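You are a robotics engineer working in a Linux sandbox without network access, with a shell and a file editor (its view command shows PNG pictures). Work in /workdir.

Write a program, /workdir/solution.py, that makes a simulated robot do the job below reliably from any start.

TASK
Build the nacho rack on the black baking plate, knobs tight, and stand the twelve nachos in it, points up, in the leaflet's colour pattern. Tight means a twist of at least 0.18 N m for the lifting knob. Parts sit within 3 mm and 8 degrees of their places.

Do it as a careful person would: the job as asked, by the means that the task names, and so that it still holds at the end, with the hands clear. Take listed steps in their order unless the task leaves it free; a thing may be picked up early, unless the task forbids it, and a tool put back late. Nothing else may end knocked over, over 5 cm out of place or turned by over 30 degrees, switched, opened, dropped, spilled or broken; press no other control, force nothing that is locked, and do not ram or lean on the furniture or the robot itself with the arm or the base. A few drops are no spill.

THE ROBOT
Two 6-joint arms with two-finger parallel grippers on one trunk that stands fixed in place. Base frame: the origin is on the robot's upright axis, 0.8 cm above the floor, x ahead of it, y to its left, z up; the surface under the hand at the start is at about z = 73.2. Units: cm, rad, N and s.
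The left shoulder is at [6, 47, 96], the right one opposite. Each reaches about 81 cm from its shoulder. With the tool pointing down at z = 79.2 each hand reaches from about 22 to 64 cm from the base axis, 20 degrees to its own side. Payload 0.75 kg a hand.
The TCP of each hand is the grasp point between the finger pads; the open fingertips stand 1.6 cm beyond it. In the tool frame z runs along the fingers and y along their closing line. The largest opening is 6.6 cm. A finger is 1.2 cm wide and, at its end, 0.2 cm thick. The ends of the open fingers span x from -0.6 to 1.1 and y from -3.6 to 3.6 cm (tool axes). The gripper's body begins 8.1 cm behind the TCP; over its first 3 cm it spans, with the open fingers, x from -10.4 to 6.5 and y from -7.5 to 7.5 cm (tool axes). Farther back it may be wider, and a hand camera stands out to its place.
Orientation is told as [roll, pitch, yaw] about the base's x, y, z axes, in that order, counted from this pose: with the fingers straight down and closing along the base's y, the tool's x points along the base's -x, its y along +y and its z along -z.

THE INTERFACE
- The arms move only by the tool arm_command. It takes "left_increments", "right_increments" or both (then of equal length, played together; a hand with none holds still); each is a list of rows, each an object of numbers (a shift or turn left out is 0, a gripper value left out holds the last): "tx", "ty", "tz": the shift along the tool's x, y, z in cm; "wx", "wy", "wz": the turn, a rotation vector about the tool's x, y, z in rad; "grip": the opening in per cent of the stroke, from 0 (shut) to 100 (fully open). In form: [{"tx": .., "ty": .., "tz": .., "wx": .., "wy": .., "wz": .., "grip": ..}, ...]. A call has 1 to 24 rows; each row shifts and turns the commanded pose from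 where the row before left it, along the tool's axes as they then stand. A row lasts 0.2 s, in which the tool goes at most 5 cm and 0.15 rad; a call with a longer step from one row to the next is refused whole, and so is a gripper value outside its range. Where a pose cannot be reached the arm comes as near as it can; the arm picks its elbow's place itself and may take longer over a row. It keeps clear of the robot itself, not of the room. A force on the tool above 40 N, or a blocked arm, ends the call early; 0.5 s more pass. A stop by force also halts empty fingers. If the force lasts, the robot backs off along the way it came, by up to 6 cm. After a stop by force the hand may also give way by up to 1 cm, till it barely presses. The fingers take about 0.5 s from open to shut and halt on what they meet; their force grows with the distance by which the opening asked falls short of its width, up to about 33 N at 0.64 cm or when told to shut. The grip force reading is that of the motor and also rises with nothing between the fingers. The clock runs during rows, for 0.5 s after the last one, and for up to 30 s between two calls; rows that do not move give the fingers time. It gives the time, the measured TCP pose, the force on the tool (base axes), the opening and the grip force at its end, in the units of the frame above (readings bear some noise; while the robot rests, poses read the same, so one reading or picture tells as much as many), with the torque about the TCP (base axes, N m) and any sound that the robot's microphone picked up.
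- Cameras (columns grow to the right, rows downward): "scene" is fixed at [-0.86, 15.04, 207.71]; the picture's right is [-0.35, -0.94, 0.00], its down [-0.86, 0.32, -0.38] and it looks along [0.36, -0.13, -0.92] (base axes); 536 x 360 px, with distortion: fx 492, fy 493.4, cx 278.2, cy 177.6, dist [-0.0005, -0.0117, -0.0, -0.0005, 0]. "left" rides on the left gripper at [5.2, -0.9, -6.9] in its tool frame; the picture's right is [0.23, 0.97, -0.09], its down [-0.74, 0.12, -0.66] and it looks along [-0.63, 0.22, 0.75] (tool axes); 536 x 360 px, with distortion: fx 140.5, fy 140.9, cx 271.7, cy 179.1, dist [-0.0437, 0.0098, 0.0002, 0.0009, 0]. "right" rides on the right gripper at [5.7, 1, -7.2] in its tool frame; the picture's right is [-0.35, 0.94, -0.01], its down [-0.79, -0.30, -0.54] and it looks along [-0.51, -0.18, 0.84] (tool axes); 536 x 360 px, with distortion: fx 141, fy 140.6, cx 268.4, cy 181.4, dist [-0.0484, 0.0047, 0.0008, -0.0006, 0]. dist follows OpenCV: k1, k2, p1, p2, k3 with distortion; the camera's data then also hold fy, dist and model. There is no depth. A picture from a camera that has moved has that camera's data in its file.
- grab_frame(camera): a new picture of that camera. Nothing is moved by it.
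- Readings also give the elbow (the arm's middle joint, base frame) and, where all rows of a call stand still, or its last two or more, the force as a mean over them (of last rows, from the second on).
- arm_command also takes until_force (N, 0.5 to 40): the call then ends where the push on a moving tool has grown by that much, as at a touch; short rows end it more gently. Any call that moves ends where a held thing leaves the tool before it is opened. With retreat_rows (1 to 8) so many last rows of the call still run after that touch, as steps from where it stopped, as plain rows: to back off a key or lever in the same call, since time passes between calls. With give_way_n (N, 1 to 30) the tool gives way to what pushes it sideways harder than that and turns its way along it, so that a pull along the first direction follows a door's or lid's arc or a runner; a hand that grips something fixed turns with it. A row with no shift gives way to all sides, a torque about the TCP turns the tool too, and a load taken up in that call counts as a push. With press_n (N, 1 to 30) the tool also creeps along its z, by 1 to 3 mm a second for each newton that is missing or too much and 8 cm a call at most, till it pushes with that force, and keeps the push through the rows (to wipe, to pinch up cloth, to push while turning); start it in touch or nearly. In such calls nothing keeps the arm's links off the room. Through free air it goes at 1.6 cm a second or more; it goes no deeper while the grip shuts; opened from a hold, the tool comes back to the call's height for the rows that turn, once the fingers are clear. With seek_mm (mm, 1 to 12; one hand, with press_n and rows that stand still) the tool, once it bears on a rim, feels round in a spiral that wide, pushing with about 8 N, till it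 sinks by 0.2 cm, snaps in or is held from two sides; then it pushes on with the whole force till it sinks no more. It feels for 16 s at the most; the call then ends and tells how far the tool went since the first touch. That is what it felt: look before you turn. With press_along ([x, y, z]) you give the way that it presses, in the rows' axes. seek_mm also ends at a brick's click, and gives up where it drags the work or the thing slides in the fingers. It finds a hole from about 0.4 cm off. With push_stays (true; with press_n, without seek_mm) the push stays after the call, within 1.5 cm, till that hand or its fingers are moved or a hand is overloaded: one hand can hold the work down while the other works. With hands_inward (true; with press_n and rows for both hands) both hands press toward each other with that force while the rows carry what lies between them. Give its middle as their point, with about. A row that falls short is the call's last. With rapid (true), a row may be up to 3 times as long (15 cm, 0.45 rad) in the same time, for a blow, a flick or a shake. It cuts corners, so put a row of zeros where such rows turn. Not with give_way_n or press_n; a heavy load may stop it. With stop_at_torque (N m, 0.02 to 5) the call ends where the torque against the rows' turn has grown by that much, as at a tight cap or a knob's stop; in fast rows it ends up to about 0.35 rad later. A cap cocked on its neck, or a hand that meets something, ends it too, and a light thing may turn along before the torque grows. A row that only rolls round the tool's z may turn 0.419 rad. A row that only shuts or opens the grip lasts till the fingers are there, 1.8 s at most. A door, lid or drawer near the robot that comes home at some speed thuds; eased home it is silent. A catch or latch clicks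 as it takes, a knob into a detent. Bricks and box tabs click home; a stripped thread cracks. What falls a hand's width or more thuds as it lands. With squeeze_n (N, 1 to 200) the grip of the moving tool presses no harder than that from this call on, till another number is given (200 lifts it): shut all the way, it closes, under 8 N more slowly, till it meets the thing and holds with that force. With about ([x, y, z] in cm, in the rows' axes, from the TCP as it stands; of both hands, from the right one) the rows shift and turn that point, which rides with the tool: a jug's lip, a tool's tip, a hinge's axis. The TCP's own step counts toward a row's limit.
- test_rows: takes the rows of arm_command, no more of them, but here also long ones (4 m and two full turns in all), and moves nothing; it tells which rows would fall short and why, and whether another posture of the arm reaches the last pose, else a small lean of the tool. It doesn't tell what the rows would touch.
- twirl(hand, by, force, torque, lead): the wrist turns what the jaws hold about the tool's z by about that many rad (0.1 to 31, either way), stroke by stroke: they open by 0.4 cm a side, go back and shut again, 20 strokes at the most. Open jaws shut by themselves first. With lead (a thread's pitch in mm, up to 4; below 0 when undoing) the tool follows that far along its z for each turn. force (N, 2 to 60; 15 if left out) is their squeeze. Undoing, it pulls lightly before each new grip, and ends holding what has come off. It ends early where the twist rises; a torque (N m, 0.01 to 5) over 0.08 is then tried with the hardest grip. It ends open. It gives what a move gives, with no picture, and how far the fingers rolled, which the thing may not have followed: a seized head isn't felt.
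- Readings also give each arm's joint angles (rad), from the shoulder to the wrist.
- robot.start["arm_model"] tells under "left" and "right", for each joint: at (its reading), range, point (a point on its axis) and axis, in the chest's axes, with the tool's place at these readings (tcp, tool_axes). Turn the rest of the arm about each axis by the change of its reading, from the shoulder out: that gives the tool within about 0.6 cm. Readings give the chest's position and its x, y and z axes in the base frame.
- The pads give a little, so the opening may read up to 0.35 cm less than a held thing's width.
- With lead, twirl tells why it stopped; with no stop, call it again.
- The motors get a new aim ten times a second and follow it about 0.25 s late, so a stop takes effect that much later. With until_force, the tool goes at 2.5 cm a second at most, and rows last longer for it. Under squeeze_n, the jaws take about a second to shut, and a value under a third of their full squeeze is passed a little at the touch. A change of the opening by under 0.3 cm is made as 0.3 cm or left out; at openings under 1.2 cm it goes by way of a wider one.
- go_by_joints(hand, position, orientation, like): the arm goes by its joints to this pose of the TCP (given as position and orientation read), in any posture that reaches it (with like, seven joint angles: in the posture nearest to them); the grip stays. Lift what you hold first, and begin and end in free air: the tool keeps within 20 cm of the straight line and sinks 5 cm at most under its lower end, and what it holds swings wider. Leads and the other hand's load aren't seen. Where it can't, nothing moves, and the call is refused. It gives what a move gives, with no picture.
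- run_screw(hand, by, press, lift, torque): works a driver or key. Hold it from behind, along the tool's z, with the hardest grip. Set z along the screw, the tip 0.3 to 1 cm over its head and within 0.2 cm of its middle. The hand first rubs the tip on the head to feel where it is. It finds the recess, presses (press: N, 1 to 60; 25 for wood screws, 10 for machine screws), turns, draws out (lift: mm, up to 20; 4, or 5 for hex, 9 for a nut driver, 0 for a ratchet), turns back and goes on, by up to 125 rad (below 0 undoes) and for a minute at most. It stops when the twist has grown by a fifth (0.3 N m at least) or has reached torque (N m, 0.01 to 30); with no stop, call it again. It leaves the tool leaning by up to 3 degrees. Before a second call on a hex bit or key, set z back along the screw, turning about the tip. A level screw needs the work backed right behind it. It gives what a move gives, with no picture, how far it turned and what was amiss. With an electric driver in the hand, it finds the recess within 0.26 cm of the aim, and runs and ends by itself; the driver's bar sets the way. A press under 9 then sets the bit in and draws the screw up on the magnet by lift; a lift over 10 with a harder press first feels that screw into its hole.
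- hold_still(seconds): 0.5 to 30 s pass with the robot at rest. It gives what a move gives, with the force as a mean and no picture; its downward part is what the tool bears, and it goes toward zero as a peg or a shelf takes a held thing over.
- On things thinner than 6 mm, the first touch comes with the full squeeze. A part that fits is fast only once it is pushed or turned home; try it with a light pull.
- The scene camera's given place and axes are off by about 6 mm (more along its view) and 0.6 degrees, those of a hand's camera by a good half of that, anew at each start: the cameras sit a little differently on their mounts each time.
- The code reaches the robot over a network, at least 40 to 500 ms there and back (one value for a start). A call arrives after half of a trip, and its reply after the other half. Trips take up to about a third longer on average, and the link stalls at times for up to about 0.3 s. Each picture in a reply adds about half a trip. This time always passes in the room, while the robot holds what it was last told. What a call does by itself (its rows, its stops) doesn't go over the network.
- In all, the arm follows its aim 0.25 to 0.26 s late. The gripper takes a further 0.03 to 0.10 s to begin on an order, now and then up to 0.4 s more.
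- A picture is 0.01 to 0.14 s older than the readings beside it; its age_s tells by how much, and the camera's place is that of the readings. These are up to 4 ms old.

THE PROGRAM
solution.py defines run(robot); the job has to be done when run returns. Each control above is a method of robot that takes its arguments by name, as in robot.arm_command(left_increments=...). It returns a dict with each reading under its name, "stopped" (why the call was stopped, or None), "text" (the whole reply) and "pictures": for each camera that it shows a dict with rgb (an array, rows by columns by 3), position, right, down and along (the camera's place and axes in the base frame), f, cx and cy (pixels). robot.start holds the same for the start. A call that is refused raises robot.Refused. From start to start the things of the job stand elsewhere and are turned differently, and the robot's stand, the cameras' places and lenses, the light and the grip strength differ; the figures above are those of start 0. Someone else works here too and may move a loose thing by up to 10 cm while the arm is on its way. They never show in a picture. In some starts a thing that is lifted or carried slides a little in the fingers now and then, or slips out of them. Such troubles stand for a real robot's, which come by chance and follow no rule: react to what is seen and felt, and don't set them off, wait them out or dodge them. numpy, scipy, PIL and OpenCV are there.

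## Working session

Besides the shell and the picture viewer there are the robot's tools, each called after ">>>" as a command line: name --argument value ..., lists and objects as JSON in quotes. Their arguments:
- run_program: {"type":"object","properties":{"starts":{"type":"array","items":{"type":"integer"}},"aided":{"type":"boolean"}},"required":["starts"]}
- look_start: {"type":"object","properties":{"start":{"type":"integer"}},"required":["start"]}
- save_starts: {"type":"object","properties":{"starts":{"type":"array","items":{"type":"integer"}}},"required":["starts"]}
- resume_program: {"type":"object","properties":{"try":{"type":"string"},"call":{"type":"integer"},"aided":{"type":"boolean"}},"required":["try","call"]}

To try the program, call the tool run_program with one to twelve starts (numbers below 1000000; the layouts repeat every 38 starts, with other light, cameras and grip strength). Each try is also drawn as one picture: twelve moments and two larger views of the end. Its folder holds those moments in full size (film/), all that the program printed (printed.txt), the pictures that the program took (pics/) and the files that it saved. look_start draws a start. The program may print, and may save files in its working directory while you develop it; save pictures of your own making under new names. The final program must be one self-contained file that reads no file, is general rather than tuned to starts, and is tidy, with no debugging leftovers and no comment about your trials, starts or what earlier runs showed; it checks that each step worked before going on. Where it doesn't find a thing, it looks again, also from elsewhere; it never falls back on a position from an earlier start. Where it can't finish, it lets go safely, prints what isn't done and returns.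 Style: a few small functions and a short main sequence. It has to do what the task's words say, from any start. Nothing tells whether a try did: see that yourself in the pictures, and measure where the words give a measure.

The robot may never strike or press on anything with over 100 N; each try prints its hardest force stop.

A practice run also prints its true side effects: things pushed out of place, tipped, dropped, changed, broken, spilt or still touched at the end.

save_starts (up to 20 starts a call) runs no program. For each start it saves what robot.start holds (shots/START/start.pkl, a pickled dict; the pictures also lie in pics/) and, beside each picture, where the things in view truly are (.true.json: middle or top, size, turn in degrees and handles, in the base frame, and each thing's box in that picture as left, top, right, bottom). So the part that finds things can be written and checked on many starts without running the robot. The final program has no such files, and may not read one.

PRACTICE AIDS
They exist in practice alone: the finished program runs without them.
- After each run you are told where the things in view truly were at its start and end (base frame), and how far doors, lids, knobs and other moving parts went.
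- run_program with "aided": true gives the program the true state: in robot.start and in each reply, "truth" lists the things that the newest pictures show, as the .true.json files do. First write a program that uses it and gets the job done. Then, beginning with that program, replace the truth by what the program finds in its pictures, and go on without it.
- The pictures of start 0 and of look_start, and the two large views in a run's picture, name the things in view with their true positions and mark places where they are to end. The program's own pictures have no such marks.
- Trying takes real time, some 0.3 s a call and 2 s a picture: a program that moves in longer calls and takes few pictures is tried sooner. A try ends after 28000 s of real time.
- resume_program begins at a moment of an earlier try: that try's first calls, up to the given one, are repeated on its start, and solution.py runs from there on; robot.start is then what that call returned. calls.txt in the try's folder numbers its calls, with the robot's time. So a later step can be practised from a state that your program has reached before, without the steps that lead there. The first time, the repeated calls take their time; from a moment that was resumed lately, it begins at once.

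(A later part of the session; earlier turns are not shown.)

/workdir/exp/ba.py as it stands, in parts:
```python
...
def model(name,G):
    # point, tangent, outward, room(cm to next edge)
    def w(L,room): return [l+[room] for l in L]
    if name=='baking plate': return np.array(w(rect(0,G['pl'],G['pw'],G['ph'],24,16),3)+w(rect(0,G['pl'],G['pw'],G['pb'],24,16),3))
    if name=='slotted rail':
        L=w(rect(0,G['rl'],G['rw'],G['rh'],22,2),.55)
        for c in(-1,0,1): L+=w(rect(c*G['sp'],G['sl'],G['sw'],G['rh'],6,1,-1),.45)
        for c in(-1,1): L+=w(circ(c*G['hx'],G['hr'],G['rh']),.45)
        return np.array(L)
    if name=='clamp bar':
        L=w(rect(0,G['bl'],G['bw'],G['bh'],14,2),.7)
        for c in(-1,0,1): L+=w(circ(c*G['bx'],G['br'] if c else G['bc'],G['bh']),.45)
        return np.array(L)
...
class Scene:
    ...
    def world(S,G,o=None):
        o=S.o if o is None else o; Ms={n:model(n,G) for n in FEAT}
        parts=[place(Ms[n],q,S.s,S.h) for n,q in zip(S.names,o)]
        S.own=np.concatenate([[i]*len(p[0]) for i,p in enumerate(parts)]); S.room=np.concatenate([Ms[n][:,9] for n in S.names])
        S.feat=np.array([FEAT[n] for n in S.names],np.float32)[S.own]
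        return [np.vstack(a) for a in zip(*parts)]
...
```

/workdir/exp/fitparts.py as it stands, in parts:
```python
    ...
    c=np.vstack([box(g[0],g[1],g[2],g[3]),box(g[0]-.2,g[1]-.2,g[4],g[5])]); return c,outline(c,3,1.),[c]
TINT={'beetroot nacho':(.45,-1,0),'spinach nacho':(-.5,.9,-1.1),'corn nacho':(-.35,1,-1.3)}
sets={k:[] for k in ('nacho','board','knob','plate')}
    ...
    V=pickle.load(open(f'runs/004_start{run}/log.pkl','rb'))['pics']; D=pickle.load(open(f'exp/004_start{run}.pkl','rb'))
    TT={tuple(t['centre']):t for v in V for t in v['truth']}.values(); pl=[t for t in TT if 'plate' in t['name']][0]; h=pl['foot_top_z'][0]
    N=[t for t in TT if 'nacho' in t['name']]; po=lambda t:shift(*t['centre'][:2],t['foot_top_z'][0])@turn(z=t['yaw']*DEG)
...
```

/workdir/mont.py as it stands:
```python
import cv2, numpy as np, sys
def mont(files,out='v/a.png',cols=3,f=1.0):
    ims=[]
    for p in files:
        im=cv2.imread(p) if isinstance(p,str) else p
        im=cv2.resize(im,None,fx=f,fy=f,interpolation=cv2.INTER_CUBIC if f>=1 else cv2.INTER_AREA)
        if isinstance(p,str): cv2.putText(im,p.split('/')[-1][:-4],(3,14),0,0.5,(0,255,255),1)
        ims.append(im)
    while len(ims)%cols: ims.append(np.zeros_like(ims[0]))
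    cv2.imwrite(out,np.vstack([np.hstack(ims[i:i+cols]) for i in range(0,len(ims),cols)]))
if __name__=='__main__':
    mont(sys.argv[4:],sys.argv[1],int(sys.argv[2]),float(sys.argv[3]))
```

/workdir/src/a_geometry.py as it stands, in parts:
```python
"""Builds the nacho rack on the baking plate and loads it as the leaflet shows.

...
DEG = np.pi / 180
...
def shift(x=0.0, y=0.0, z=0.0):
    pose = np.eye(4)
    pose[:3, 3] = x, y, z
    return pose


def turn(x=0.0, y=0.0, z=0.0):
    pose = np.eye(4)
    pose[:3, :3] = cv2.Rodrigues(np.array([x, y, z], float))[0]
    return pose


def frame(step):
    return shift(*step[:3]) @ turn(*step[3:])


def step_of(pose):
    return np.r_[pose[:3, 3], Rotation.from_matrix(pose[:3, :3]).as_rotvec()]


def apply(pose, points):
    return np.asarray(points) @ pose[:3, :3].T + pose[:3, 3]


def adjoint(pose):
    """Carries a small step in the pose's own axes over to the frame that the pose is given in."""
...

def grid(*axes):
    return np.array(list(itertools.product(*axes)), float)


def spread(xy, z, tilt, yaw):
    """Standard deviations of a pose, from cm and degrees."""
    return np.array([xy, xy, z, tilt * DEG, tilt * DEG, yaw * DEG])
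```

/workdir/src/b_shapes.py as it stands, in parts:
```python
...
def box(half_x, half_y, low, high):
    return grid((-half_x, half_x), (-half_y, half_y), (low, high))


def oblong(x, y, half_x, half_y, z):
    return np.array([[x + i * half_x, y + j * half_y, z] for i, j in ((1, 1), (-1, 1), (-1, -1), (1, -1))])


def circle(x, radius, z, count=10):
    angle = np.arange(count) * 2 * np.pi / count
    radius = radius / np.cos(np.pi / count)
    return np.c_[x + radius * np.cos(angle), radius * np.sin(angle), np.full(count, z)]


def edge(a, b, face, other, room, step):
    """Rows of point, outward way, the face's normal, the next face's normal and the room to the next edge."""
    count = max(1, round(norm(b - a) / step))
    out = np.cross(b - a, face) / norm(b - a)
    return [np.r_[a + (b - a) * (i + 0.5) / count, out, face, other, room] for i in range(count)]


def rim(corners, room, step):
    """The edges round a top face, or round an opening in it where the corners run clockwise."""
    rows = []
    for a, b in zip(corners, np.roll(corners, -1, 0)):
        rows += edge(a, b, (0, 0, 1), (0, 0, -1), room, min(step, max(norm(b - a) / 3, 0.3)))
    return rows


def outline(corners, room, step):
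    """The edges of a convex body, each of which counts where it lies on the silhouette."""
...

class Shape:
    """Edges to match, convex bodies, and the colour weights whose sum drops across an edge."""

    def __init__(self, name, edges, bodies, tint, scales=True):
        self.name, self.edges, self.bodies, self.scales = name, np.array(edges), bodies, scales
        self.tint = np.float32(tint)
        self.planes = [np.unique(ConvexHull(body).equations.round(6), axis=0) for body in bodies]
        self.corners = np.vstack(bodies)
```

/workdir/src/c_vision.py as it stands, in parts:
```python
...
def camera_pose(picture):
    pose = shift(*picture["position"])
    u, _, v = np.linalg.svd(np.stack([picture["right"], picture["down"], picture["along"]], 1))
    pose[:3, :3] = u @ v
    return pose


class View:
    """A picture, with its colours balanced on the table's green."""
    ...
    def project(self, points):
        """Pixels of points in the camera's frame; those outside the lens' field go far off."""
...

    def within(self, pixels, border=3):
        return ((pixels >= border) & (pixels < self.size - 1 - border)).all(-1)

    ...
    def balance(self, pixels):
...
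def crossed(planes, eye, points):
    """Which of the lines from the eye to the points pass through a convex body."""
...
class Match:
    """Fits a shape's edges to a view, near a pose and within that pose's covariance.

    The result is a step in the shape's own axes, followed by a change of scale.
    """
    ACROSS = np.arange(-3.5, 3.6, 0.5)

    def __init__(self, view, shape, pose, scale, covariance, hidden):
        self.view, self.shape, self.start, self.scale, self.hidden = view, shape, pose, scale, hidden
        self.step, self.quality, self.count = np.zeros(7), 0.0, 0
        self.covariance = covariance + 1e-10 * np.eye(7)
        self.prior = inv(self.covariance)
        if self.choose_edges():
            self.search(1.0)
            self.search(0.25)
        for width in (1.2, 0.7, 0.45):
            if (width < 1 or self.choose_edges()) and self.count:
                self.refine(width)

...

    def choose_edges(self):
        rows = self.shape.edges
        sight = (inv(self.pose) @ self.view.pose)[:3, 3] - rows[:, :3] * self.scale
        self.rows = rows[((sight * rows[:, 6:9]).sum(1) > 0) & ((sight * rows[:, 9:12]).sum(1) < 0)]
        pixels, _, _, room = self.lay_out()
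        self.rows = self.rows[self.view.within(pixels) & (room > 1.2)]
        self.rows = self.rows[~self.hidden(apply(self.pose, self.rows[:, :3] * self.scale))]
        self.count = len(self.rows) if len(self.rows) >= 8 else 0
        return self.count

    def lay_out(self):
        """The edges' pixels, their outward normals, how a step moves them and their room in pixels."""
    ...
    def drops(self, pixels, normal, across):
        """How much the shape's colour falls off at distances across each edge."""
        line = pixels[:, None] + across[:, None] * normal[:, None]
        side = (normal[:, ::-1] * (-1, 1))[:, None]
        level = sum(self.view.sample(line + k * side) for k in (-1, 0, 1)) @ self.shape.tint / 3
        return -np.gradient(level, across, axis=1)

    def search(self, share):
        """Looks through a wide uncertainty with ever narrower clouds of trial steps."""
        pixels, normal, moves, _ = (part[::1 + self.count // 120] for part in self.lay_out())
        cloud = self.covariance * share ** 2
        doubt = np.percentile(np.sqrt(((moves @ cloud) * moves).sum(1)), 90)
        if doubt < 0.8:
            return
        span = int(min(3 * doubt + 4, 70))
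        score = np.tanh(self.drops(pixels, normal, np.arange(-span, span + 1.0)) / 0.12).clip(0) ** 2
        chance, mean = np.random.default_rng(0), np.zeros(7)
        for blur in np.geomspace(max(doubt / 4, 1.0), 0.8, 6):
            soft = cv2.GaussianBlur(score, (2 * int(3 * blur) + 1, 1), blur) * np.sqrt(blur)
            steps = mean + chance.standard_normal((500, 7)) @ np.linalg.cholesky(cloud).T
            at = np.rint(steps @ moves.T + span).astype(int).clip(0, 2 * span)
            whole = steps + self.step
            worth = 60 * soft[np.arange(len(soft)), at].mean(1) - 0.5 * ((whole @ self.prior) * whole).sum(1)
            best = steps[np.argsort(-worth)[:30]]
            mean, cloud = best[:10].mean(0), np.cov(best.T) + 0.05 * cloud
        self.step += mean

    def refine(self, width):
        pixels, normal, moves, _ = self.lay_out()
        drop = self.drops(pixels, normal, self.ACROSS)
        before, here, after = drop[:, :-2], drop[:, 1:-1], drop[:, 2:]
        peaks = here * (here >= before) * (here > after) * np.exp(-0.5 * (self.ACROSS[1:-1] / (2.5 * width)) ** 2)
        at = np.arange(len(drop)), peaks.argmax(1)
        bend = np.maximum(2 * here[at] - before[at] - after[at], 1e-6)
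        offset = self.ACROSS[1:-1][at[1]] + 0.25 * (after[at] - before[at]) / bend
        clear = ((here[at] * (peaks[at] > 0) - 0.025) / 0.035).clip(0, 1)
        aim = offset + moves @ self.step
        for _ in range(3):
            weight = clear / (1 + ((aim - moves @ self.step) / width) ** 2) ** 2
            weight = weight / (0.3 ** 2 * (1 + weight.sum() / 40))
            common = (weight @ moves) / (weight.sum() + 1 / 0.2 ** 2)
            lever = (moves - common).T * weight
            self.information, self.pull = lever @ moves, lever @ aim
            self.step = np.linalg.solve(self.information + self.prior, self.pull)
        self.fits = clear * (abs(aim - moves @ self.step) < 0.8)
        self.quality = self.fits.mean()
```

```bash
cd /workdir && python - <<'E'
s=open('src/b_shapes.py').read()
s=s[:s.index('class Shape:')]
s+='''class Shape:
    """Convex bodies, edges to match, and the colour weights whose sum drops outward across an edge."""

    def __init__(self, name, bodies, edges=(), tint=(0, 0, 0), scales=True):
        self.name, self.bodies, self.scales = name, bodies, scales
        self.edges, self.tint = np.array(edges).reshape(-1, 13), np.float32(tint)
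        self.planes = [np.unique(ConvexHull(body).equations.round(6), axis=0) for body in bodies]
        self.corners = np.vstack(bodies)
        self.middle = (self.corners.min(0) + self.corners.max(0)) / 2
        self.radius = norm(self.corners - self.middle, axis=1).max()

    def distance(self, points):
        """How far points lie outside the bodies, at least; below zero inside."""
        return np.min([(points @ planes[:, :3].T + planes[:, 3]).max(-1) for planes in self.planes], axis=0)


END, ROWS, COLUMNS = 9.9, (5.7, 1.9, -1.9, -5.7), (-5.9, 0.0, 5.9)
PLATE_TOP, RAIL_TOP, BAR_TOP, STUD_TOP, KNOB_TOP, NACHO_TOP = 0.7, 1.6, 0.8, 4.3, 2.8, 4.4
BOARD_SLOTS = [shift(x, y, 0.5) for x, y in grid((-3.6, 3.6), (-4, 0, 4))]


def plate_shape():
    body = np.vstack([box(11.5, 7.8, 0.32, 0.62), box(11.3, 7.6, 0.03, 0.73)])
    posts = [box(0.3, 0.3, PLATE_TOP, top) + (x, y, 0)
             for x in (-END, END) for y, top in ((ROWS[0], 3.4), (0, STUD_TOP), (ROWS[3], 3.4))]
    return Shape("plate", [body] + posts, outline(body, 3, 0.6), (0.4, -1, 0.4))


def strip_shape(name, half, top, holes, slots, tint):
    body = box(half, 0.9, 0, top)
    edges = outline(body, 1, 0.45)
    for x, radius in holes:
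        edges += rim(circle(x, radius, top)[::-1], radius, 1)
    for x in slots:
        edges += rim(oblong(x, 0, 2.7, 0.31, top)[::-1], 0.3, 0.9)
    return Shape(name, [body], edges, tint)


def knob_shape():
    head = np.vstack([circle(0, radius, z, 16) for radius, z in ((1.26, 1.6), (1.26, 2.62), (1.08, KNOB_TOP))])
    stem = np.vstack([circle(0, 0.645, z, 12) for z in (0, 1.6)])
    return Shape("knob", [head, stem], outline(head, 1, 0.3) + outline(stem, 1, 0.3), (0.45, -1, 0))


def board_shape():
    body = box(7.5, 6, 0, 1.5)
    return Shape("board", [body], outline(body, 2, 0.6), (0.9, -0.5, -0.3))


def nacho_shape(name, tint):
    body = np.vstack([box(half, 0.11, z, z) for half, z in ((2.43, 0), (2.53, 0.17), (0.1, NACHO_TOP))])[::2]
    return Shape(name, [body], outline(body, 1, 0.2), tint)


def finger_shape(side):
    tip, middle, root = (grid(x, side * np.array(y), [z]) for x, y, z in (
        ((-0.15, 0.83), (0, 0.17), 1.53), ((-1.24, 1.44), (0.3, 1.52), -1.5), ((-3.7, 3.1), (0.5, 4.6), -8.1)))
    end = np.vstack([tip, middle])
    edges = [row for row in outline(end, 1, 0.15) if row[2] > -1.45]
    return Shape("finger", [end, np.vstack([middle, root])], edges, (0, -1, 0), scales=False)


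PLATE, KNOB, BOARD = plate_shape(), knob_shape(), board_shape()
RAIL = strip_shape("rail", 10.8, RAIL_TOP, ((-END, 0.29), (END, 0.29)), COLUMNS, (0.5, -0.3, 0.4))
BAR = strip_shape("bar", 6.8, BAR_TOP, ((ROWS[3], 0.29), (0, 0.34), (ROWS[0], 0.29)), (), (0.5, -0.4, 0.5))
NACHOS = (nacho_shape("red nacho", (0.45, -1, 0)), nacho_shape("green nacho", (-0.5, 0.9, -1.1)),
          nacho_shape("yellow nacho", (-0.35, 1, -1.3)))
FINGERS = {side: finger_shape(side) for side in (1, -1)}


'''
open('src/b_shapes.py','w').write(s)
E
cat > src/d_world.py <<'E'
# ---------------------------------------------------------------- the filter

class Node:
    """A frame whose place on its parent is estimated, with or without a shape."""

    def __init__(self, world, parent, local, doubt, shape=None):
        self.world, self.shape, self.joint = world, shape, np.eye(4)
        self.span = world.free_spans.pop()
        self.misses, self.sightings, self.seat = 0, 0, None
        self.put(parent, local, doubt)

    @property
    def pose(self):
        return (self.parent.pose if self.parent else np.eye(4)) @ self.joint @ self.local

    @property
    def size(self):
        return self.world.scale if self.shape.scales else 1.0

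    @property
    def middle(self):
        return apply(self.pose, self.shape.middle * self.size)

    def lever(self, at):
        """How the filter's state moves this frame, as a step of the pose `at` fixed to it."""
        rows = self.parent.lever(at) if self.parent else np.zeros((6, len(self.world.covariance)))
        rows[:, self.span] = adjoint(inv(at) @ self.pose)
        return rows

    def put(self, parent, local, doubt):
        """Forgets where the frame was, and sets it on a parent."""
        self.parent, self.local = parent, local
        self.fade(np.zeros(6), doubt)

    def fade(self, kept, doubt):
        """Keeps a share of each error and adds a fresh doubt."""
        covariance = self.world.covariance
        covariance[self.span] *= np.asarray(kept)[:, None]
        covariance[:, self.span] *= kept
        self.loosen(np.diag(np.square(doubt)))

    def loosen(self, covariance):
        self.world.covariance[self.span, self.span] += covariance

    def hand_to(self, parent):
        """Changes the parent and keeps the pose, with all that is known of it."""
        pose, covariance = self.pose, self.world.covariance
        rows = self.lever(pose) - parent.lever(pose)
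        covariance[self.span] = rows @ covariance
        covariance[:, self.span] = covariance @ rows.T
        self.parent, self.local = parent, inv(parent.pose) @ pose


class Filter:
    """The joint estimate of all frames, and of the parts' common scale as its last entry."""
    ROOM = 56

    def __init__(self):
        self.nodes, self.scale = [], 1.0
        self.free_spans = [slice(6 * k, 6 * k + 6) for k in range(self.ROOM)]
        self.covariance = np.zeros((6 * self.ROOM + 1,) * 2)
        self.covariance[-1, -1] = 0.05 ** 2

    def add(self, parent, local, doubt, shape=None):
        self.nodes.append(Node(self, parent, local, doubt, shape))
        return self.nodes[-1]

    def remove(self, node):
        self.nodes.remove(node)
        self.free_spans.append(node.span)

    def relation(self, node, other):
        """How the state moves a node against another and changes its size, and the covariance of both."""
        pose = node.pose
        rows = np.vstack([node.lever(pose) - other.lever(pose), np.zeros(len(self.covariance))])
        rows[6, -1] = bool(node.shape and node.shape.scales)
        return rows, rows @ self.covariance @ rows.T

    def update(self, rows, information, pull):
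        cross = self.covariance @ rows.T
        gain = cross @ inv(np.eye(len(rows)) + information @ rows @ cross)
        self.covariance -= gain @ information @ cross.T
        self.covariance += (self.covariance.T - self.covariance) / 2
        change = gain @ pull
        self.scale += change[-1]
        for node in self.nodes:
            node.local = node.local @ frame(change[node.span])


E
cat > exp/ov.py <<'E'
import cv2, numpy as np
from numpy.linalg import inv
from scipy.spatial import ConvexHull
def draw(S,view,nodes,f=2,hull=False,crop=None):
    im=cv2.resize(np.ascontiguousarray(view.picture['rgb'][...,::-1]),None,fx=f,fy=f,interpolation=cv2.INTER_CUBIC)
    for n in nodes:
        if not n.shape: continue
        T=inv(view.pose)@n.pose; s=n.size
        r=n.shape.edges
        if len(r):
            sight=inv(T)[:3,3]-r[:,:3]*s; r=r[((sight*r[:,6:9]).sum(1)>0)&((sight*r[:,9:12]).sum(1)<0)]
            P=r[:,:3]*s
        else: P=np.zeros((0,3))
        if hull or not len(n.shape.edges):
            r=np.array(sum((S.outline(b,1,.3) for b in n.shape.bodies),[])); sight=inv(T)[:3,3]-r[:,:3]*s; r=r[((sight*r[:,6:9]).sum(1)>0)&((sight*r[:,9:12]).sum(1)<0)]; P=np.vstack([P,r[:,:3]*s])
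        px=view.project(S.apply(T,P)); px=px[view.within(px,0)]
        for u,v in (px+.5)*f-.5: cv2.circle(im,(int(u*16),int(v*16)),8 if f<3 else 14,(255,0,255),-1,cv2.LINE_AA,4)
    if crop is not None:
        c=view.project(S.apply(inv(view.pose),np.array(crop[0]))); w,h=crop[1]
        im=cv2.getRectSubPix(im,(int(w*f),int(h*f)),tuple(map(float,(c+.5)*f)))
    return im
E
cat > build.sh <<'E'
#!/bin/bash
# usage: build.sh [extra file appended after the sources] ; OUT=file to write elsewhere
cd /workdir; cat src/[a-z]_*.py $@ > ${OUT:-solution.py}
E
chmod +x build.sh; OUT=sol.py ./build.sh; cat > /tmp/t.py <<'E'
import sys; sys.path[:0]=['/workdir','/workdir/exp']
import sol as S, pickle, base, numpy as np
from ov import draw
from mont import mont
ims=[]
for run,ks in (('004_start11',(1,3,4)),('004_start21',(31,33,34)),('006_start0',(1,7)),('006_start4',(1,))):
  L=pickle.load(open(f'runs/{run}/log.pkl','rb'))['pics']
  for k in ks:
    p=L[k]; v=S.View(p['pic']); W=S.Filter(); h=p['cam']; t,R=base.pose(p['st'],h); T=S.shift(*t); T[:3,:3]=R
    for s in (1,-1): W.add(None,T@S.shift(0,s*p['st'][h+'_width']/2,0),np.zeros(6),S.FINGERS[s])
    ims.append(draw(S,v,W.nodes,1,True))
mont(ims,'v/a.png',3)
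E
python /tmp/t.py
```

```text
(no output)
```

View /workdir/v/a.png

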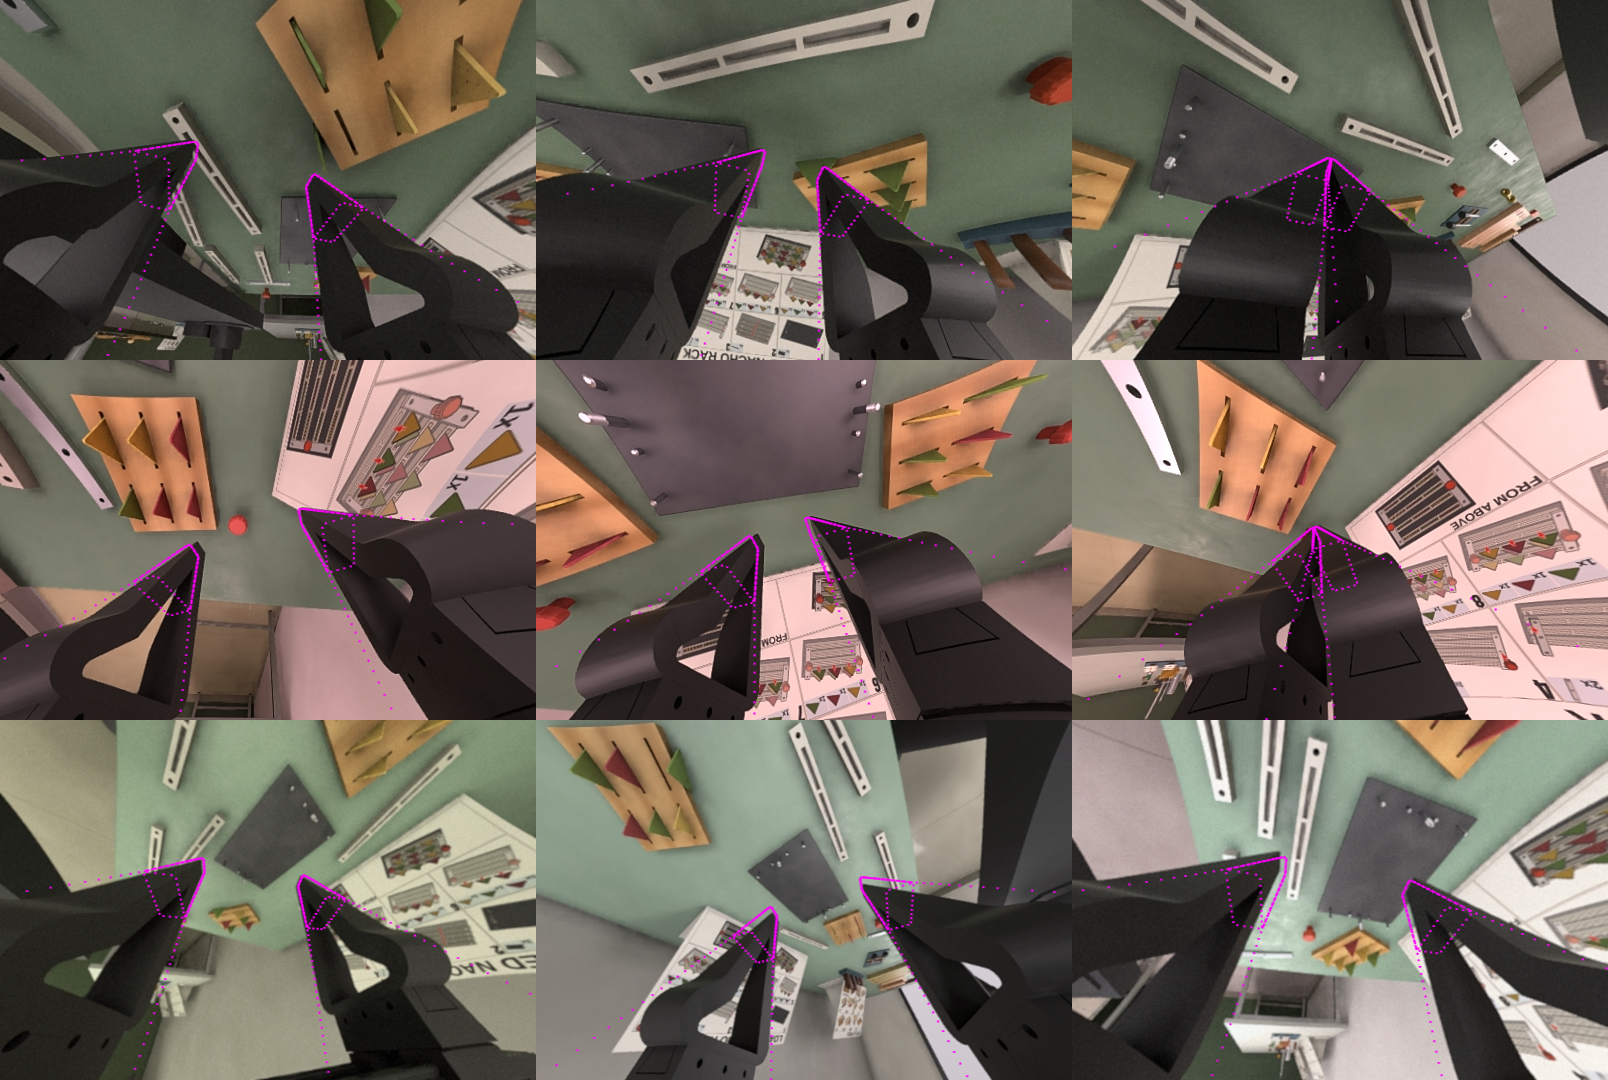

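```bash
cd /workdir && python - <<'E'
s=open('src/b_shapes.py').read()
a=s.index('def finger_shape'); b=s.index('PLATE, KNOB, BOARD =')
s=s[:a]+'''def finger_shape(side):
    tip, middle, knuckle, root = (grid(x, side * np.array(y), [z]) for x, y, z in (
        ((-0.15, 0.83), (0, 0.17), 1.53), ((-1.24, 1.44), (0.3, 1.52), -1.5),
        ((-2.6, 3.3), (0.4, 2.9), -4.4), ((-3.7, 3.3), (0.5, 4.0), -8.1)))
    end = np.vstack([tip, middle])
    edges = [row for row in outline(end, 1, 0.15) if row[2] > -1.45]
    return Shape("finger", [end, np.vstack([middle, knuckle, root])], edges, (0, -1, 0), scales=False)


'''+s[b:]
s=s.replace('''        self.corners = np.vstack(bodies)
''','''        self.skins = [np.vstack([body, np.unique(np.array(outline(body, 1, 0.6))[:, :3].round(3), axis=0)])
                      for body in bodies]
        self.corners = np.vstack(bodies)
''')
s=s.replace('''FINGERS = {side: finger_shape(side) for side in (1, -1)}
''','''FINGERS = {side: finger_shape(side) for side in (1, -1)}
PALM = Shape("palm", [box(3.4, 6, -20, -8.1)], scales=False)
''')
open('src/b_shapes.py','w').write(s)
E
cat > src/e_arm.py <<'E'
# ---------------------------------------------------------------- the arms

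UPPER_ARM, FOREARM, WRIST = (5.955, 0, 30), 30, 19.97


class Arm:
    """An arm's chain of frames, each with its estimated error, and its last readings."""

    def __init__(self, world, name, start):
        self.name, self.side = name, 1 if name == "left" else -1
        self.shoulder = np.array([6, 47 * self.side, 96.0])
        self.reading = self.command = self.told_pose(start)
        self.mount = inv(self.reading) @ camera_pose(start["pictures"][name])
        self.links = [world.add(None, shift(*self.shoulder), (0.6, 0.3, 0.3, 0.001, 0.001, 0.001))]
        for axis, doubt in zip((5, 4, 4, 5, 4, 5), (0.6, 0.6, 0.6, 1.5, 1.5, 3)):
            self.links.append(world.add(self.links[-1], np.eye(4), np.eye(6)[axis] * doubt * DEG))
        self.tool = world.add(self.links[-1], np.eye(4), WOBBLE, PALM)
        self.tool.joint = shift(z=WRIST)
        self.camera = world.add(self.tool, self.mount, spread(0.3, 0.3, 0.4, 0.4))
        self.fingers = [world.add(self.tool, np.eye(4), (0, 0.02, 0, 0, 0, 0), FINGERS[side]) for side in (1, -1)]
        self.read(start)

    def told_pose(self, reply):
        pose = shift(*reply[self.name + "_position"])
        pose[:3, :3] = Rotation.from_euler("xyz", reply[self.name + "_orientation"]).as_matrix() * (-1, 1, -1)
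        return pose

    def read(self, reply):
        self.force = np.array(reply[self.name + "_ft_force"])
        self.stand(self.told_pose(reply), reply[self.name + "_width"])

    def stand(self, reading, width):
        """Sets the chain to a reading. The tool's own small error is renewed the more, the farther it has moved."""
        kept = np.exp(-norm(step_of(inv(self.reading) @ reading) / (40, 40, 40, 2, 2, 2)))
        self.tool.local = frame(step_of(self.tool.local) * kept)
        self.tool.fade(np.full(6, kept), WOBBLE * np.sqrt(1 - kept ** 2))
        self.reading, self.width = reading, width
        for link, joint in zip(self.links[1:], self.joint_frames(self.angles(reading))):
            link.joint = joint
        for finger, side in zip(self.fingers, (1, -1)):
            finger.joint = shift(y=side * width / 2)

    @staticmethod
    def joint_frames(q):
        return (turn(z=q[0]), turn(y=q[1]), shift(*UPPER_ARM) @ turn(y=q[2]),
                shift(z=FOREARM) @ turn(z=q[3]), turn(y=q[4]), turn(z=q[5]))

    def pose_of(self, angles):
        return np.linalg.multi_dot([shift(*self.shoulder), *self.joint_frames(angles), shift(z=WRIST)])

    def wrist(self, pose):
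        return pose[:3, 3] - WRIST * pose[:3, 2] - self.shoulder

    def angles(self, pose):
        """The joint angles that give a pose, or that stretch toward it."""
        x, y, z = wrist = self.wrist(pose)
        upper, crook = norm(UPPER_ARM), np.arctan2(UPPER_ARM[0], UPPER_ARM[2])
        far = min(norm(wrist), upper + FOREARM - 1e-6)
        rise = np.arccos((upper ** 2 + far ** 2 - FOREARM ** 2) / (2 * upper * far))
        bend = np.arccos((far ** 2 - upper ** 2 - FOREARM ** 2) / (2 * upper * FOREARM))
        q = np.arctan2(y, x), np.arctan2(np.hypot(x, y), z) - rise - crook, bend + crook
        m = (turn(z=q[0]) @ turn(y=q[1] + q[2])).T @ pose
        return np.r_[q, np.arctan2(m[1, 2], m[0, 2]), np.arccos(m[2, 2]), np.arctan2(m[2, 1], -m[2, 0])]


E
sed -i 's/^UPPER_ARM, FOREARM, WRIST = .*/&\nWOBBLE = spread(0.04, 0.04, 0.12, 0.12)/' src/e_arm.py
cat > src/f_scene.py <<'E'
# ---------------------------------------------------------------- what lies on the table

PLAY_LYING = np.diag(spread(0.7, 0, 0, 6) ** 2)
PLAY_SEATED = np.diag(spread(0.2, 0.3, 5, 3) ** 2)
PLAY_HELD = np.diag(np.square((0.5, 0.04, 0.4, 1.5 * DEG, 8 * DEG, 0.7 * DEG)))


class World(Filter):
    """The arms and the things, kept up to date from pictures."""

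    def __init__(self, start):
        super().__init__()
        self.table = self.add(None, shift(z=74), (0, 0, 0.8, 0, 0, 0))
        self.arms = [Arm(self, name, start) for name in ("left", "right")]
        self.things = []

    def all(self, *shapes):
        return [thing for thing in self.things if thing.shape in shapes]

    def play(self, thing):
        """The covariance of the ways in which a thing can come to shift."""
        if thing.parent.shape is PALM:
            carry = adjoint(inv(thing.local))
            return carry @ PLAY_HELD @ carry.T * thing.shape.scales
        return PLAY_LYING if thing.parent is self.table else PLAY_SEATED

    def new_view(self, arm, picture):
        view = View(picture)
        view.arm, view.stance, view.used = arm, (view.pose @ inv(arm.mount), arm.width), {}
        self.enter(view)
        ground = view.pixels(apply(self.table.pose, grid(range(28, 62), range(-38, 48), [0])))
        view.balance(ground[view.shows(ground, view.cover(arm.fingers))])
        return view

    def enter(self, view):
        """Puts a view's arm as it stood for that picture."""
        view.arm.stand(*view.stance)
        view.pose = view.arm.camera.pose

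    def see(self, view, keen=()):
        """Matches whatever has not yet been matched in a view; things in `keen` are sought more widely."""
        self.enter(view)
        for node in view.arm.fingers + self.things:
            if node not in view.used:
                view.used[node] = self.track(view, node, node in keen)
                view.pose = view.arm.camera.pose

    def screen(self, view, node):
        """A function that tells which points of a node are hidden from a view."""
        eye, middle, bodies = view.pose[:3, 3], node.middle, []
        for other in self.nodes:
            if other.shape and off_line(other.middle, eye, middle) < other.shape.radius + node.shape.radius + 1:
                into = np.diag([1 / other.size] * 3 + [1]) @ inv(other.pose)
                bodies += [(into, planes + (0, 0, 0, 0.04 if other is node else -0.09)) for planes in other.shape.planes]

        def hidden(points):
            points = points + 0.3 * (eye - points) / norm(eye - points, axis=1)[:, None]
            return np.any([crossed(planes, apply(into, eye), apply(into, points)) for into, planes in bodies], axis=0)
        return hidden

    def track(self, view, node, keen):
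        if norm(node.middle - view.pose[:3, 3]) > min(50, 12 * node.shape.radius + 6):
            return None
        rows, sure = self.relation(node, view.arm.camera)
        play, hidden = np.pad(self.play(node), (0, 1)), self.screen(view, node)
        match = Match(view, node, 2 * sure + 0.01 * play, hidden)
        if match.count and (keen or match.quality < 0.5):
            wide = Match(view, node, 2 * sure + play, hidden)
            if wide.quality > max(0.6, match.quality + 0.03) and wide.share > 0.3:
                match = wide
        if match.quality > 0.4:
            if match.quality > 0.6 and match.evidence(sure + play) > match.evidence(sure) + 5:
                node.loosen(play[:6, :6])
            self.update(rows, match.information, match.pull)
        return match


E
python - <<'E'
s=open('/workdir/src/c_vision.py').read()
s=s.replace('''    def within(self, pixels, border=3):''','''    def pixels(self, points):
        return self.project(apply(inv(self.pose), points))

    def cover(self, nodes):
        """A mask of the pixels that the nodes' bodies cover."""
        mask = np.zeros(self.size[::-1], np.uint8)
        for node in nodes:
            for skin in node.shape.skins:
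                pixels = self.pixels(apply(node.pose, skin * node.size))
                pixels = np.int32(pixels[pixels[:, 0] > -1000] + 0.5)
                if len(pixels):
                    cv2.fillConvexPoly(mask, cv2.convexHull(pixels), 1)
        return cv2.dilate(mask, np.ones((3, 3)))

    def shows(self, pixels, cover):
        u, v = np.moveaxis(np.int32(pixels + 0.5).clip(0, self.size - 1), -1, 0)
        return self.within(pixels) & (cover[v, u] == 0)

    def within(self, pixels, border=3):''')
s=s.replace('''    def __init__(self, view, shape, pose, scale, covariance, hidden):
        self.view, self.shape, self.start, self.scale, self.hidden = view, shape, pose, scale, hidden
''','''    def __init__(self, view, node, covariance, hidden):
        self.view, self.shape, self.start, self.scale, self.hidden = view, node.shape, node.pose, node.size, hidden
''')
s=s.replace('''        pixels, _, _, room = self.lay_out()
        self.rows = self.rows[self.view.within(pixels) & (room > 1.2)]
        self.rows = self.rows[~self.hidden(apply(self.pose, self.rows[:, :3] * self.scale))]
''','''        pixels, _, _, room = self.lay_out()
        inside = self.view.within(pixels)
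        self.rows = self.rows[inside & (room > 1.2)]
        self.rows = self.rows[~self.hidden(apply(self.pose, self.rows[:, :3] * self.scale))]
        self.share = len(self.rows) / max(1, (~inside | (room > 1.2)).sum())
''')
s=s.replace('''    def choose_edges(self):''','''    def evidence(self, covariance):
        """The log likelihood of the edges found, had the pose this covariance."""
        widened = np.eye(7) + self.information @ covariance
        return (self.pull @ covariance @ np.linalg.solve(widened, self.pull) - np.linalg.slogdet(widened)[1]) / 2

    def choose_edges(self):''')
open('/workdir/src/c_vision.py','w').write(s)
s=open('/workdir/src/a_geometry.py').read()
s=s.replace('''def grid(*axes):''','''def off_line(point, a, b):
    """The distance of a point from the stretch between a and b."""
    return norm(a + (b - a) * np.clip((point - a) @ (b - a) / ((b - a) @ (b - a) + 1e-9), 0, 1) - point)


def grid(*axes):''')
open('/workdir/src/a_geometry.py','w').write(s)
E
OUT=sol.py ./build.sh; cat > exp/t_track.py <<'E'
import sys,time; sys.path[:0]=['/workdir','/workdir/exp']
import sol as S, pickle, numpy as np
from ov import draw
from mont import mont
np.set_printoptions(precision=2,suppress=True,linewidth=200)
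SH={'baking plate':S.PLATE,'slotted rail':S.RAIL,'clamp bar':S.BAR,'beetroot nacho':S.NACHOS[0],'spinach nacho':S.NACHOS[1],'corn nacho':S.NACHOS[2]}
def load(n,run='006'):
    L=pickle.load(open(f'runs/{run}_start{n}/log.pkl','rb'))['pics']
    TT=list({tuple(t['centre']):t for v in L for t in v['truth']}.values())
    return pickle.load(open(f'shots/{n}/start.pkl','rb')),[p for p in L if p['cam']!='scene'],TT
def tpose(t): return S.shift(*t['centre'][:2],t['foot_top_z'][0])@S.turn(z=(t['yaw']+90*(t['name']=='clamp bar'))*S.DEG)
if __name__=='__main__':
  for n in map(int,sys.argv[1:]):
    st,L,TT=load(n); W=S.World(st); rng=np.random.default_rng(n); h=[t for t in TT if 'plate' in t['name']][0]['foot_top_z'][0]
    for t in sorted(TT,key=lambda t:list(SH).index(t['name'])):
        if 'nacho' in t['name']: continue
        sg=S.spread(1,0,0,4); x=W.add(W.table,S.shift(z=-h)@tpose(t)@S.frame(sg*rng.standard_normal(6)*.7),sg,SH[t['name']]); x.t=t; W.things.append(x)
    ims=[]; t0=time.time()
    for p in L:
        arm=W.arms[p['cam']=='right']; arm.read(p['st']); v=W.new_view(arm,p['pic']); W.see(v)
        if len(sys.argv)==2: print(' '.join('%s %d:%.2f'%(k.shape.name[0],m.count,m.quality) for k,m in v.used.items() if m and m.count)); ims.append(draw(S,v,arm.fingers+W.things,1))
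    print(n,'time %.1f'%(time.time()-t0),'h %.2f %.2f'%(h,W.table.pose[2,3]),'scale %.3f %.3f'%(W.scale,W.things[0].t['size'][0]/23),np.array([S.step_of(np.linalg.inv(tpose(x.t))@x.pose)[[0,1,5]]/[1,1,S.DEG] for x in W.things]).ravel())
    if ims: mont(ims,'v/a.png',3)
E
python exp/t_track.py 0;  python exp/t_track.py 4 10 14 17 21 22 25 27 29 32 35
```

```text
f 52:0.99 f 52:0.98 p 40:0.58 r 43:0.98 r 99:0.54 r 153:0.40 r 73:0.89
f 52:0.96 f 52:1.00 p 60:0.73 r 64:0.87 b 26:0.51
f 52:1.00 f 52:1.00 p 72:0.83 r 180:0.69 r 121:0.48 r 58:0.74 r 115:0.60 b 63:0.15
f 52:1.00 f 52:0.82 p 126:0.80 r 151:0.88 r 15:0.43 b 102:0.60
f 52:0.86 f 52:1.00 p 49:0.51 r 8:0.50 b 102:0.61
f 52:1.00 f 52:0.94 b 102:0.60
f 30:0.94 f 52:0.96 p 60:0.91 r 103:0.55 r 93:0.44 r 54:0.85 r 180:0.73
f 52:0.98 f 52:1.00 p 90:0.88 r 92:0.62
f 52:0.94 f 52:1.00 p 48:0.96 r 125:0.92 r 180:0.50 r 124:0.58 b 72:0.86
f 52:1.00 f 52:1.00 r 23:0.47 r 49:0.75 b 102:0.68
f 52:1.00 f 52:1.00 p 74:0.72 b 81:0.58
f 52:1.00 f 52:1.00 b 102:1.00
0 time 1.0 h 73.20 73.56 scale 0.929 0.930 [ 0.14 -0.06  0.09  0.08 -0.03 -0.54 -1.05 -0.12  0.16  0.31  0.09  0.6   0.07 -0.02  0.19 -1.26 -0.12  0.19 -0.01  0.09 -0.17]
4 time 0.9 h 74.30 74.32 scale 1.073 1.074 [ 0.17  0.25 -0.39  0.12  0.33  0.28  0.13  0.3   0.   -0.07 -0.28  0.31 -0.13 -0.26  0.14 -0.34 -0.31  0.24 -0.34  0.16 -0.43]
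10 time 0.9 h 74.70 74.58 scale 0.923 0.922 [-0.52  0.12  0.25 -0.52  0.05  0.49 -0.57  0.07  0.16 -0.55  0.13 -0.19 -0.53  0.2  -0.13  0.21 -0.51  0.04  0.37  0.45  0.54]
14 time 0.8 h 73.90 73.89 scale 1.075 1.078 [ 0.35  0.7  -0.73  0.24  0.72 -0.45  0.27  0.62 -0.99 -0.19 -0.76 -0.01  0.13  0.51 -0.01 -0.35 -0.82 -0.58 -0.68 -0.05 -0.63]
17 time 0.8 h 73.50 73.69 scale 0.976 0.978 [ 0.11 -0.21 -0.73 -0.15 -0.14 -0.48 -2.38  3.12 -1.04 -0.05 -0.12 -0.72 -0.07 -0.29 -0.07 -0.31 -0.59 -0.37 -0.33  0.35 -0.59]
21 time 1.0 h 73.60 74.71 scale 1.137 0.978 [ 1.19 -1.21 -0.61 -0.56 -0.76  1.79 -1.26 -1.11  0.02 -0.72  0.9   0.01  1.72  0.28  0.1  -1.44  0.84 -0.12  0.18  0.06  0.29]
22 time 0.8 h 74.50 74.43 scale 0.933 0.935 [-0.72 -0.83  0.09 -0.68 -0.73  0.86  0.82 -0.5   0.51  1.08  0.32  0.69 -0.96  0.18  0.19  0.56  1.15  0.98 -0.43 -0.7   0.74]
25 time 0.8 h 73.00 73.12 scale 1.051 1.048 [-0.31  0.16  0.44 -0.22  0.04  0.04  1.49  0.15  0.21 -0.29  0.06  0.43 -0.21  0.23  0.09 -0.28 -0.02  0.58  0.33  0.19  0.27]
27 time 0.9 h 73.70 73.71 scale 1.079 1.078 [ 0.71 -0.05 -1.05 -0.34  0.81 -0.46 -0.23  0.42 -1.01 -0.22  0.84 -0.34  1.66  0.46 -1.1   1.19  0.53 -0.34  0.18 -0.16 -0.84]
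29 time 0.9 h 73.60 73.83 scale 0.939 0.943 [ 1.12 -0.11 -0.65 -0.96 -0.01 -0.44 -2.61 -0.55 -0.98  0.73 -0.16 -1.19  0.67  0.1  -0.79 -0.68 -0.42 -0.76 -0.73 -0.85 -0.55]
32 time 0.9 h 73.80 74.05 scale 1.024 1.026 [ 0.28  0.12  0.06  0.18  0.04 -0.28  1.75 -0.   -0.26  0.16  0.17 -0.77  0.23 -0.06  0.26  1.6   0.08  0.31  0.15 -0.04 -0.08]
35 time 0.9 h 75.00 74.74 scale 0.995 0.996 [-1.03  0.27  0.18 -0.78  0.38  0.45  0.35  0.39  0.35  0.98 -0.26  1.02 -0.84  0.49  0.52 -0.16  1.05  0.29 -1.53 -0.87  0.08]
```

```bash
cd /workdir && python - <<'E'
s=open('/workdir/src/c_vision.py').read()
a=s.index('    def search(self'); b=s.index('    def refine(self')
s=s[:a]+'''    def search(self, share):
        """Looks through a wide uncertainty with ever narrower clouds of trial steps."""
        pixels, normal, moves, _ = self.lay_out()
        cloud = self.covariance * share ** 2
        doubt = np.percentile(np.sqrt(((moves @ cloud) * moves).sum(1)), 90)
        self.doubt = max(self.doubt, doubt)
        if doubt < 0.8:
            return
        span = int(min(3 * doubt + 4, 70))
        score = np.tanh(self.drops(pixels, normal, np.arange(-span, span + 1.0)) / 0.1).clip(0) ** 2
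        chance, mean, weight = np.random.default_rng(0), np.zeros(7), self.worth(moves)
        starts = np.arange(len(score)) * score.shape[1]
        for blur in np.geomspace(max(doubt / 4, 1.0), 0.8, 4 if doubt < 3 else 9):
            soft = cv2.GaussianBlur(score, (2 * int(3 * blur) + 1, 1), blur).ravel() * np.sqrt(blur)
            steps = mean + chance.standard_normal((500, 7)) @ np.linalg.cholesky(cloud).T
            at = np.int32(steps @ moves.T + span + 0.5).clip(0, 2 * span)
            whole = steps + self.step
            worth = 60 * soft[starts + at] @ weight - 0.5 * ((whole @ self.prior) * whole).sum(1)
            best = steps[np.argsort(-worth)[:40]]
            mean, cloud = best[:10].mean(0), 0.8 * np.cov(best.T) + 0.2 * cloud
        self.step += mean

    def worth(self, moves):
        """Weights that favour the few edges which alone fix a direction, such as a rail's ends."""
        leverage = ((moves @ inv(moves.T @ moves + self.prior)) * moves).sum(1) ** 0.6
        return leverage / leverage.sum()

'''+s[b:]
s=s.replace("self.step, self.quality, self.count = np.zeros(7), 0.0, 0","self.step, self.quality, self.count, self.doubt = np.zeros(7), 0.0, 0, 0.0")
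s=s.replace('''        self.fits = clear * (abs(aim - moves @ self.step) < 0.8)
        self.quality = self.fits.mean()''','''        self.fits = clear * (abs(aim - moves @ self.step) < 0.8)
        self.quality = self.fits @ self.worth(moves)''')
s=s.replace("inv(moves.T @ moves + self.prior)","inv(moves.T @ moves + self.STIFF)")
s=s.replace("    ACROSS = np.arange(-3.5, 3.6, 0.5)\n","    ACROSS = np.arange(-3.5, 3.6, 0.5)\n    STIFF = np.diag((1, 1, 1, 1e6, 1e6, 1e6, 1e6))\n")
open('/workdir/src/c_vision.py','w').write(s)
s=open('/workdir/exp/ov.py').read()
s+='''
def drawm(S,view,f=2,crop=None):
    im=cv2.resize(np.ascontiguousarray(view.picture['rgb'][...,::-1]),None,fx=f,fy=f,interpolation=cv2.INTER_CUBIC)
    for n,m in view.matches.items():
        if not m or not m.count: continue
        px=view.pixels(S.apply(n.pose,m.rows[:,:3]*n.size))
        for (u,v),ok in zip((px+.5)*f-.5,m.fits): cv2.circle(im,(int(u*16),int(v*16)),8 if f<3 else 14,(255,0,0) if ok>.5 else (0,0,255),-1,cv2.LINE_AA,4)
    if crop is not None:
        c=view.pixels(np.array(crop[0])); w,h=crop[1]
        im=cv2.getRectSubPix(im,(int(w*f),int(h*f)),tuple(map(float,(c+.5)*f)))
    return im
'''
open('/workdir/exp/ov.py','w').write(s)
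s=open('/workdir/src/f_scene.py').read()
s=s.replace("view.stance, view.used =","view.stance, view.matches =")
s=s.replace('''            if node not in view.used:
                view.used[node] = self.track(view, node, node in keen)
''','''            near = norm(node.middle - view.pose[:3, 3]) < min(50, 12 * node.shape.radius + 6)
            if near and not (node in view.matches and view.matches[node].taken):
                view.matches[node] = self.track(view, node, node in keen)
''')
s=s.replace('''        if norm(node.middle - view.pose[:3, 3]) > min(50, 12 * node.shape.radius + 6):
            return None
''','')
s=s.replace('''        if match.quality > 0.4:
''','''        match.taken = match.quality > np.interp(match.doubt, (1, 8), (0.45, 0.75)) and match.share > np.interp(match.doubt, (1, 8), (0.1, 0.5))
        if match.taken:
''')
open('/workdir/src/f_scene.py','w').write(s)
s=open('/workdir/exp/t_track.py').read()
s=s.replace("from ov import draw","from ov import draw,drawm")
a=s.index("    for p in L:\n        arm"); b=s.index("    print(n,'time")
s=s[:a]+'''    V=[]
    for p in L:
        arm=W.arms[p['cam']=='right']; arm.read(p['st']); V.append(W.new_view(arm,p['pic']))
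    for v in V+V: W.see(v)
    for v in V:
        W.enter(v)
        if len(sys.argv)==2: print(' '.join('%s %d:%.2f'%(k.shape.name[0],m.count,m.quality) for k,m in v.matches.items() if m and m.count)); ims.append(drawm(S,v,1))
'''+s[b:]
s=s.replace("S.step_of(np.linalg.inv(tpose(x.t))@x.pose)[[0,1,5]]/[1,1,S.DEG] for x in W.things]).ravel()","np.linalg.norm(S.step_of(np.linalg.inv(tpose(x.t))@tpose(W.things[0].t)@np.linalg.inv(W.things[0].pose)@x.pose)[:2]) for x in W.things]).ravel()")
open('/workdir/exp/t_track.py','w').write(s)
E
OUT=sol.py ./build.sh; python exp/t_track.py 0;  python exp/t_track.py 4 10 14 17 21 22 25 27 29 32 35
```

```text
f 52:0.99 f 52:0.98 p 93:0.75 r 47:0.97 r 92:0.58 r 114:0.25 r 108:0.86
f 52:0.97 f 52:1.00 p 125:0.64 r 80:0.56 b 32:0.84
f 52:1.00 f 52:1.00 p 72:0.82 r 180:0.72 r 113:0.63 r 61:0.58 r 111:0.64 b 29:0.30
f 52:1.00 f 52:0.82 p 126:0.79 r 99:0.70 b 102:0.99
f 52:0.88 f 52:1.00 p 49:0.54 b 102:1.00
f 52:1.00 f 52:0.94 b 102:0.96
f 30:0.95 f 52:0.96 p 126:0.88 r 98:0.62 r 84:0.72 r 49:0.86 r 160:0.89
f 52:0.96 f 52:1.00 p 69:0.79 r 69:0.82
f 52:0.94 f 52:1.00 p 46:0.95 r 176:0.39 r 164:0.79 r 124:0.66 b 98:0.67
f 52:1.00 f 52:1.00 r 36:0.56 r 51:0.74 b 85:0.86
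f 52:1.00 f 52:1.00 p 73:0.73 b 78:0.61
f 52:1.00 f 52:1.00 r 10:0.13 b 102:1.00
0 time 1.6 h 73.20 73.60 scale 0.930 0.930 [0.   1.08 0.13 0.34 0.08 0.14 0.17]
4 time 1.3 h 74.30 74.33 scale 1.073 1.074 [0.   0.34 0.16 0.25 0.2  0.4  0.22]
10 time 1.2 h 74.70 74.62 scale 0.923 0.922 [0.   0.87 0.14 0.07 0.11 0.17 0.08]
14 time 1.3 h 73.90 73.97 scale 1.076 1.078 [0.   0.1  0.11 1.53 0.09 0.14 0.28]
17 time 1.6 h 73.50 73.64 scale 0.974 0.978 [0.   0.16 4.09 0.25 0.13 0.47 0.16]
21 time 1.3 h 73.60 73.74 scale 0.978 0.978 [0.   1.55 0.68 0.19 0.54 0.35 0.21]
22 time 1.3 h 74.50 74.47 scale 0.932 0.935 [0.   0.77 0.83 0.79 0.15 0.95 0.32]
25 time 1.4 h 73.00 73.29 scale 1.047 1.048 [0.   0.1  0.03 0.09 0.07 0.13 0.05]
27 time 1.5 h 73.70 73.60 scale 1.077 1.078 [0.   0.12 0.12 0.1  0.43 0.21 0.17]
29 time 1.7 h 73.60 73.73 scale 0.941 0.943 [0.   0.04 1.92 0.73 0.13 0.1  0.03]
32 time 1.4 h 73.80 74.02 scale 1.017 1.026 [0.   3.04 1.73 2.15 0.96 4.77 2.45]
35 time 1.3 h 75.00 74.87 scale 0.992 0.996 [0.   0.13 2.05 0.06 0.11 0.24 2.28]
```

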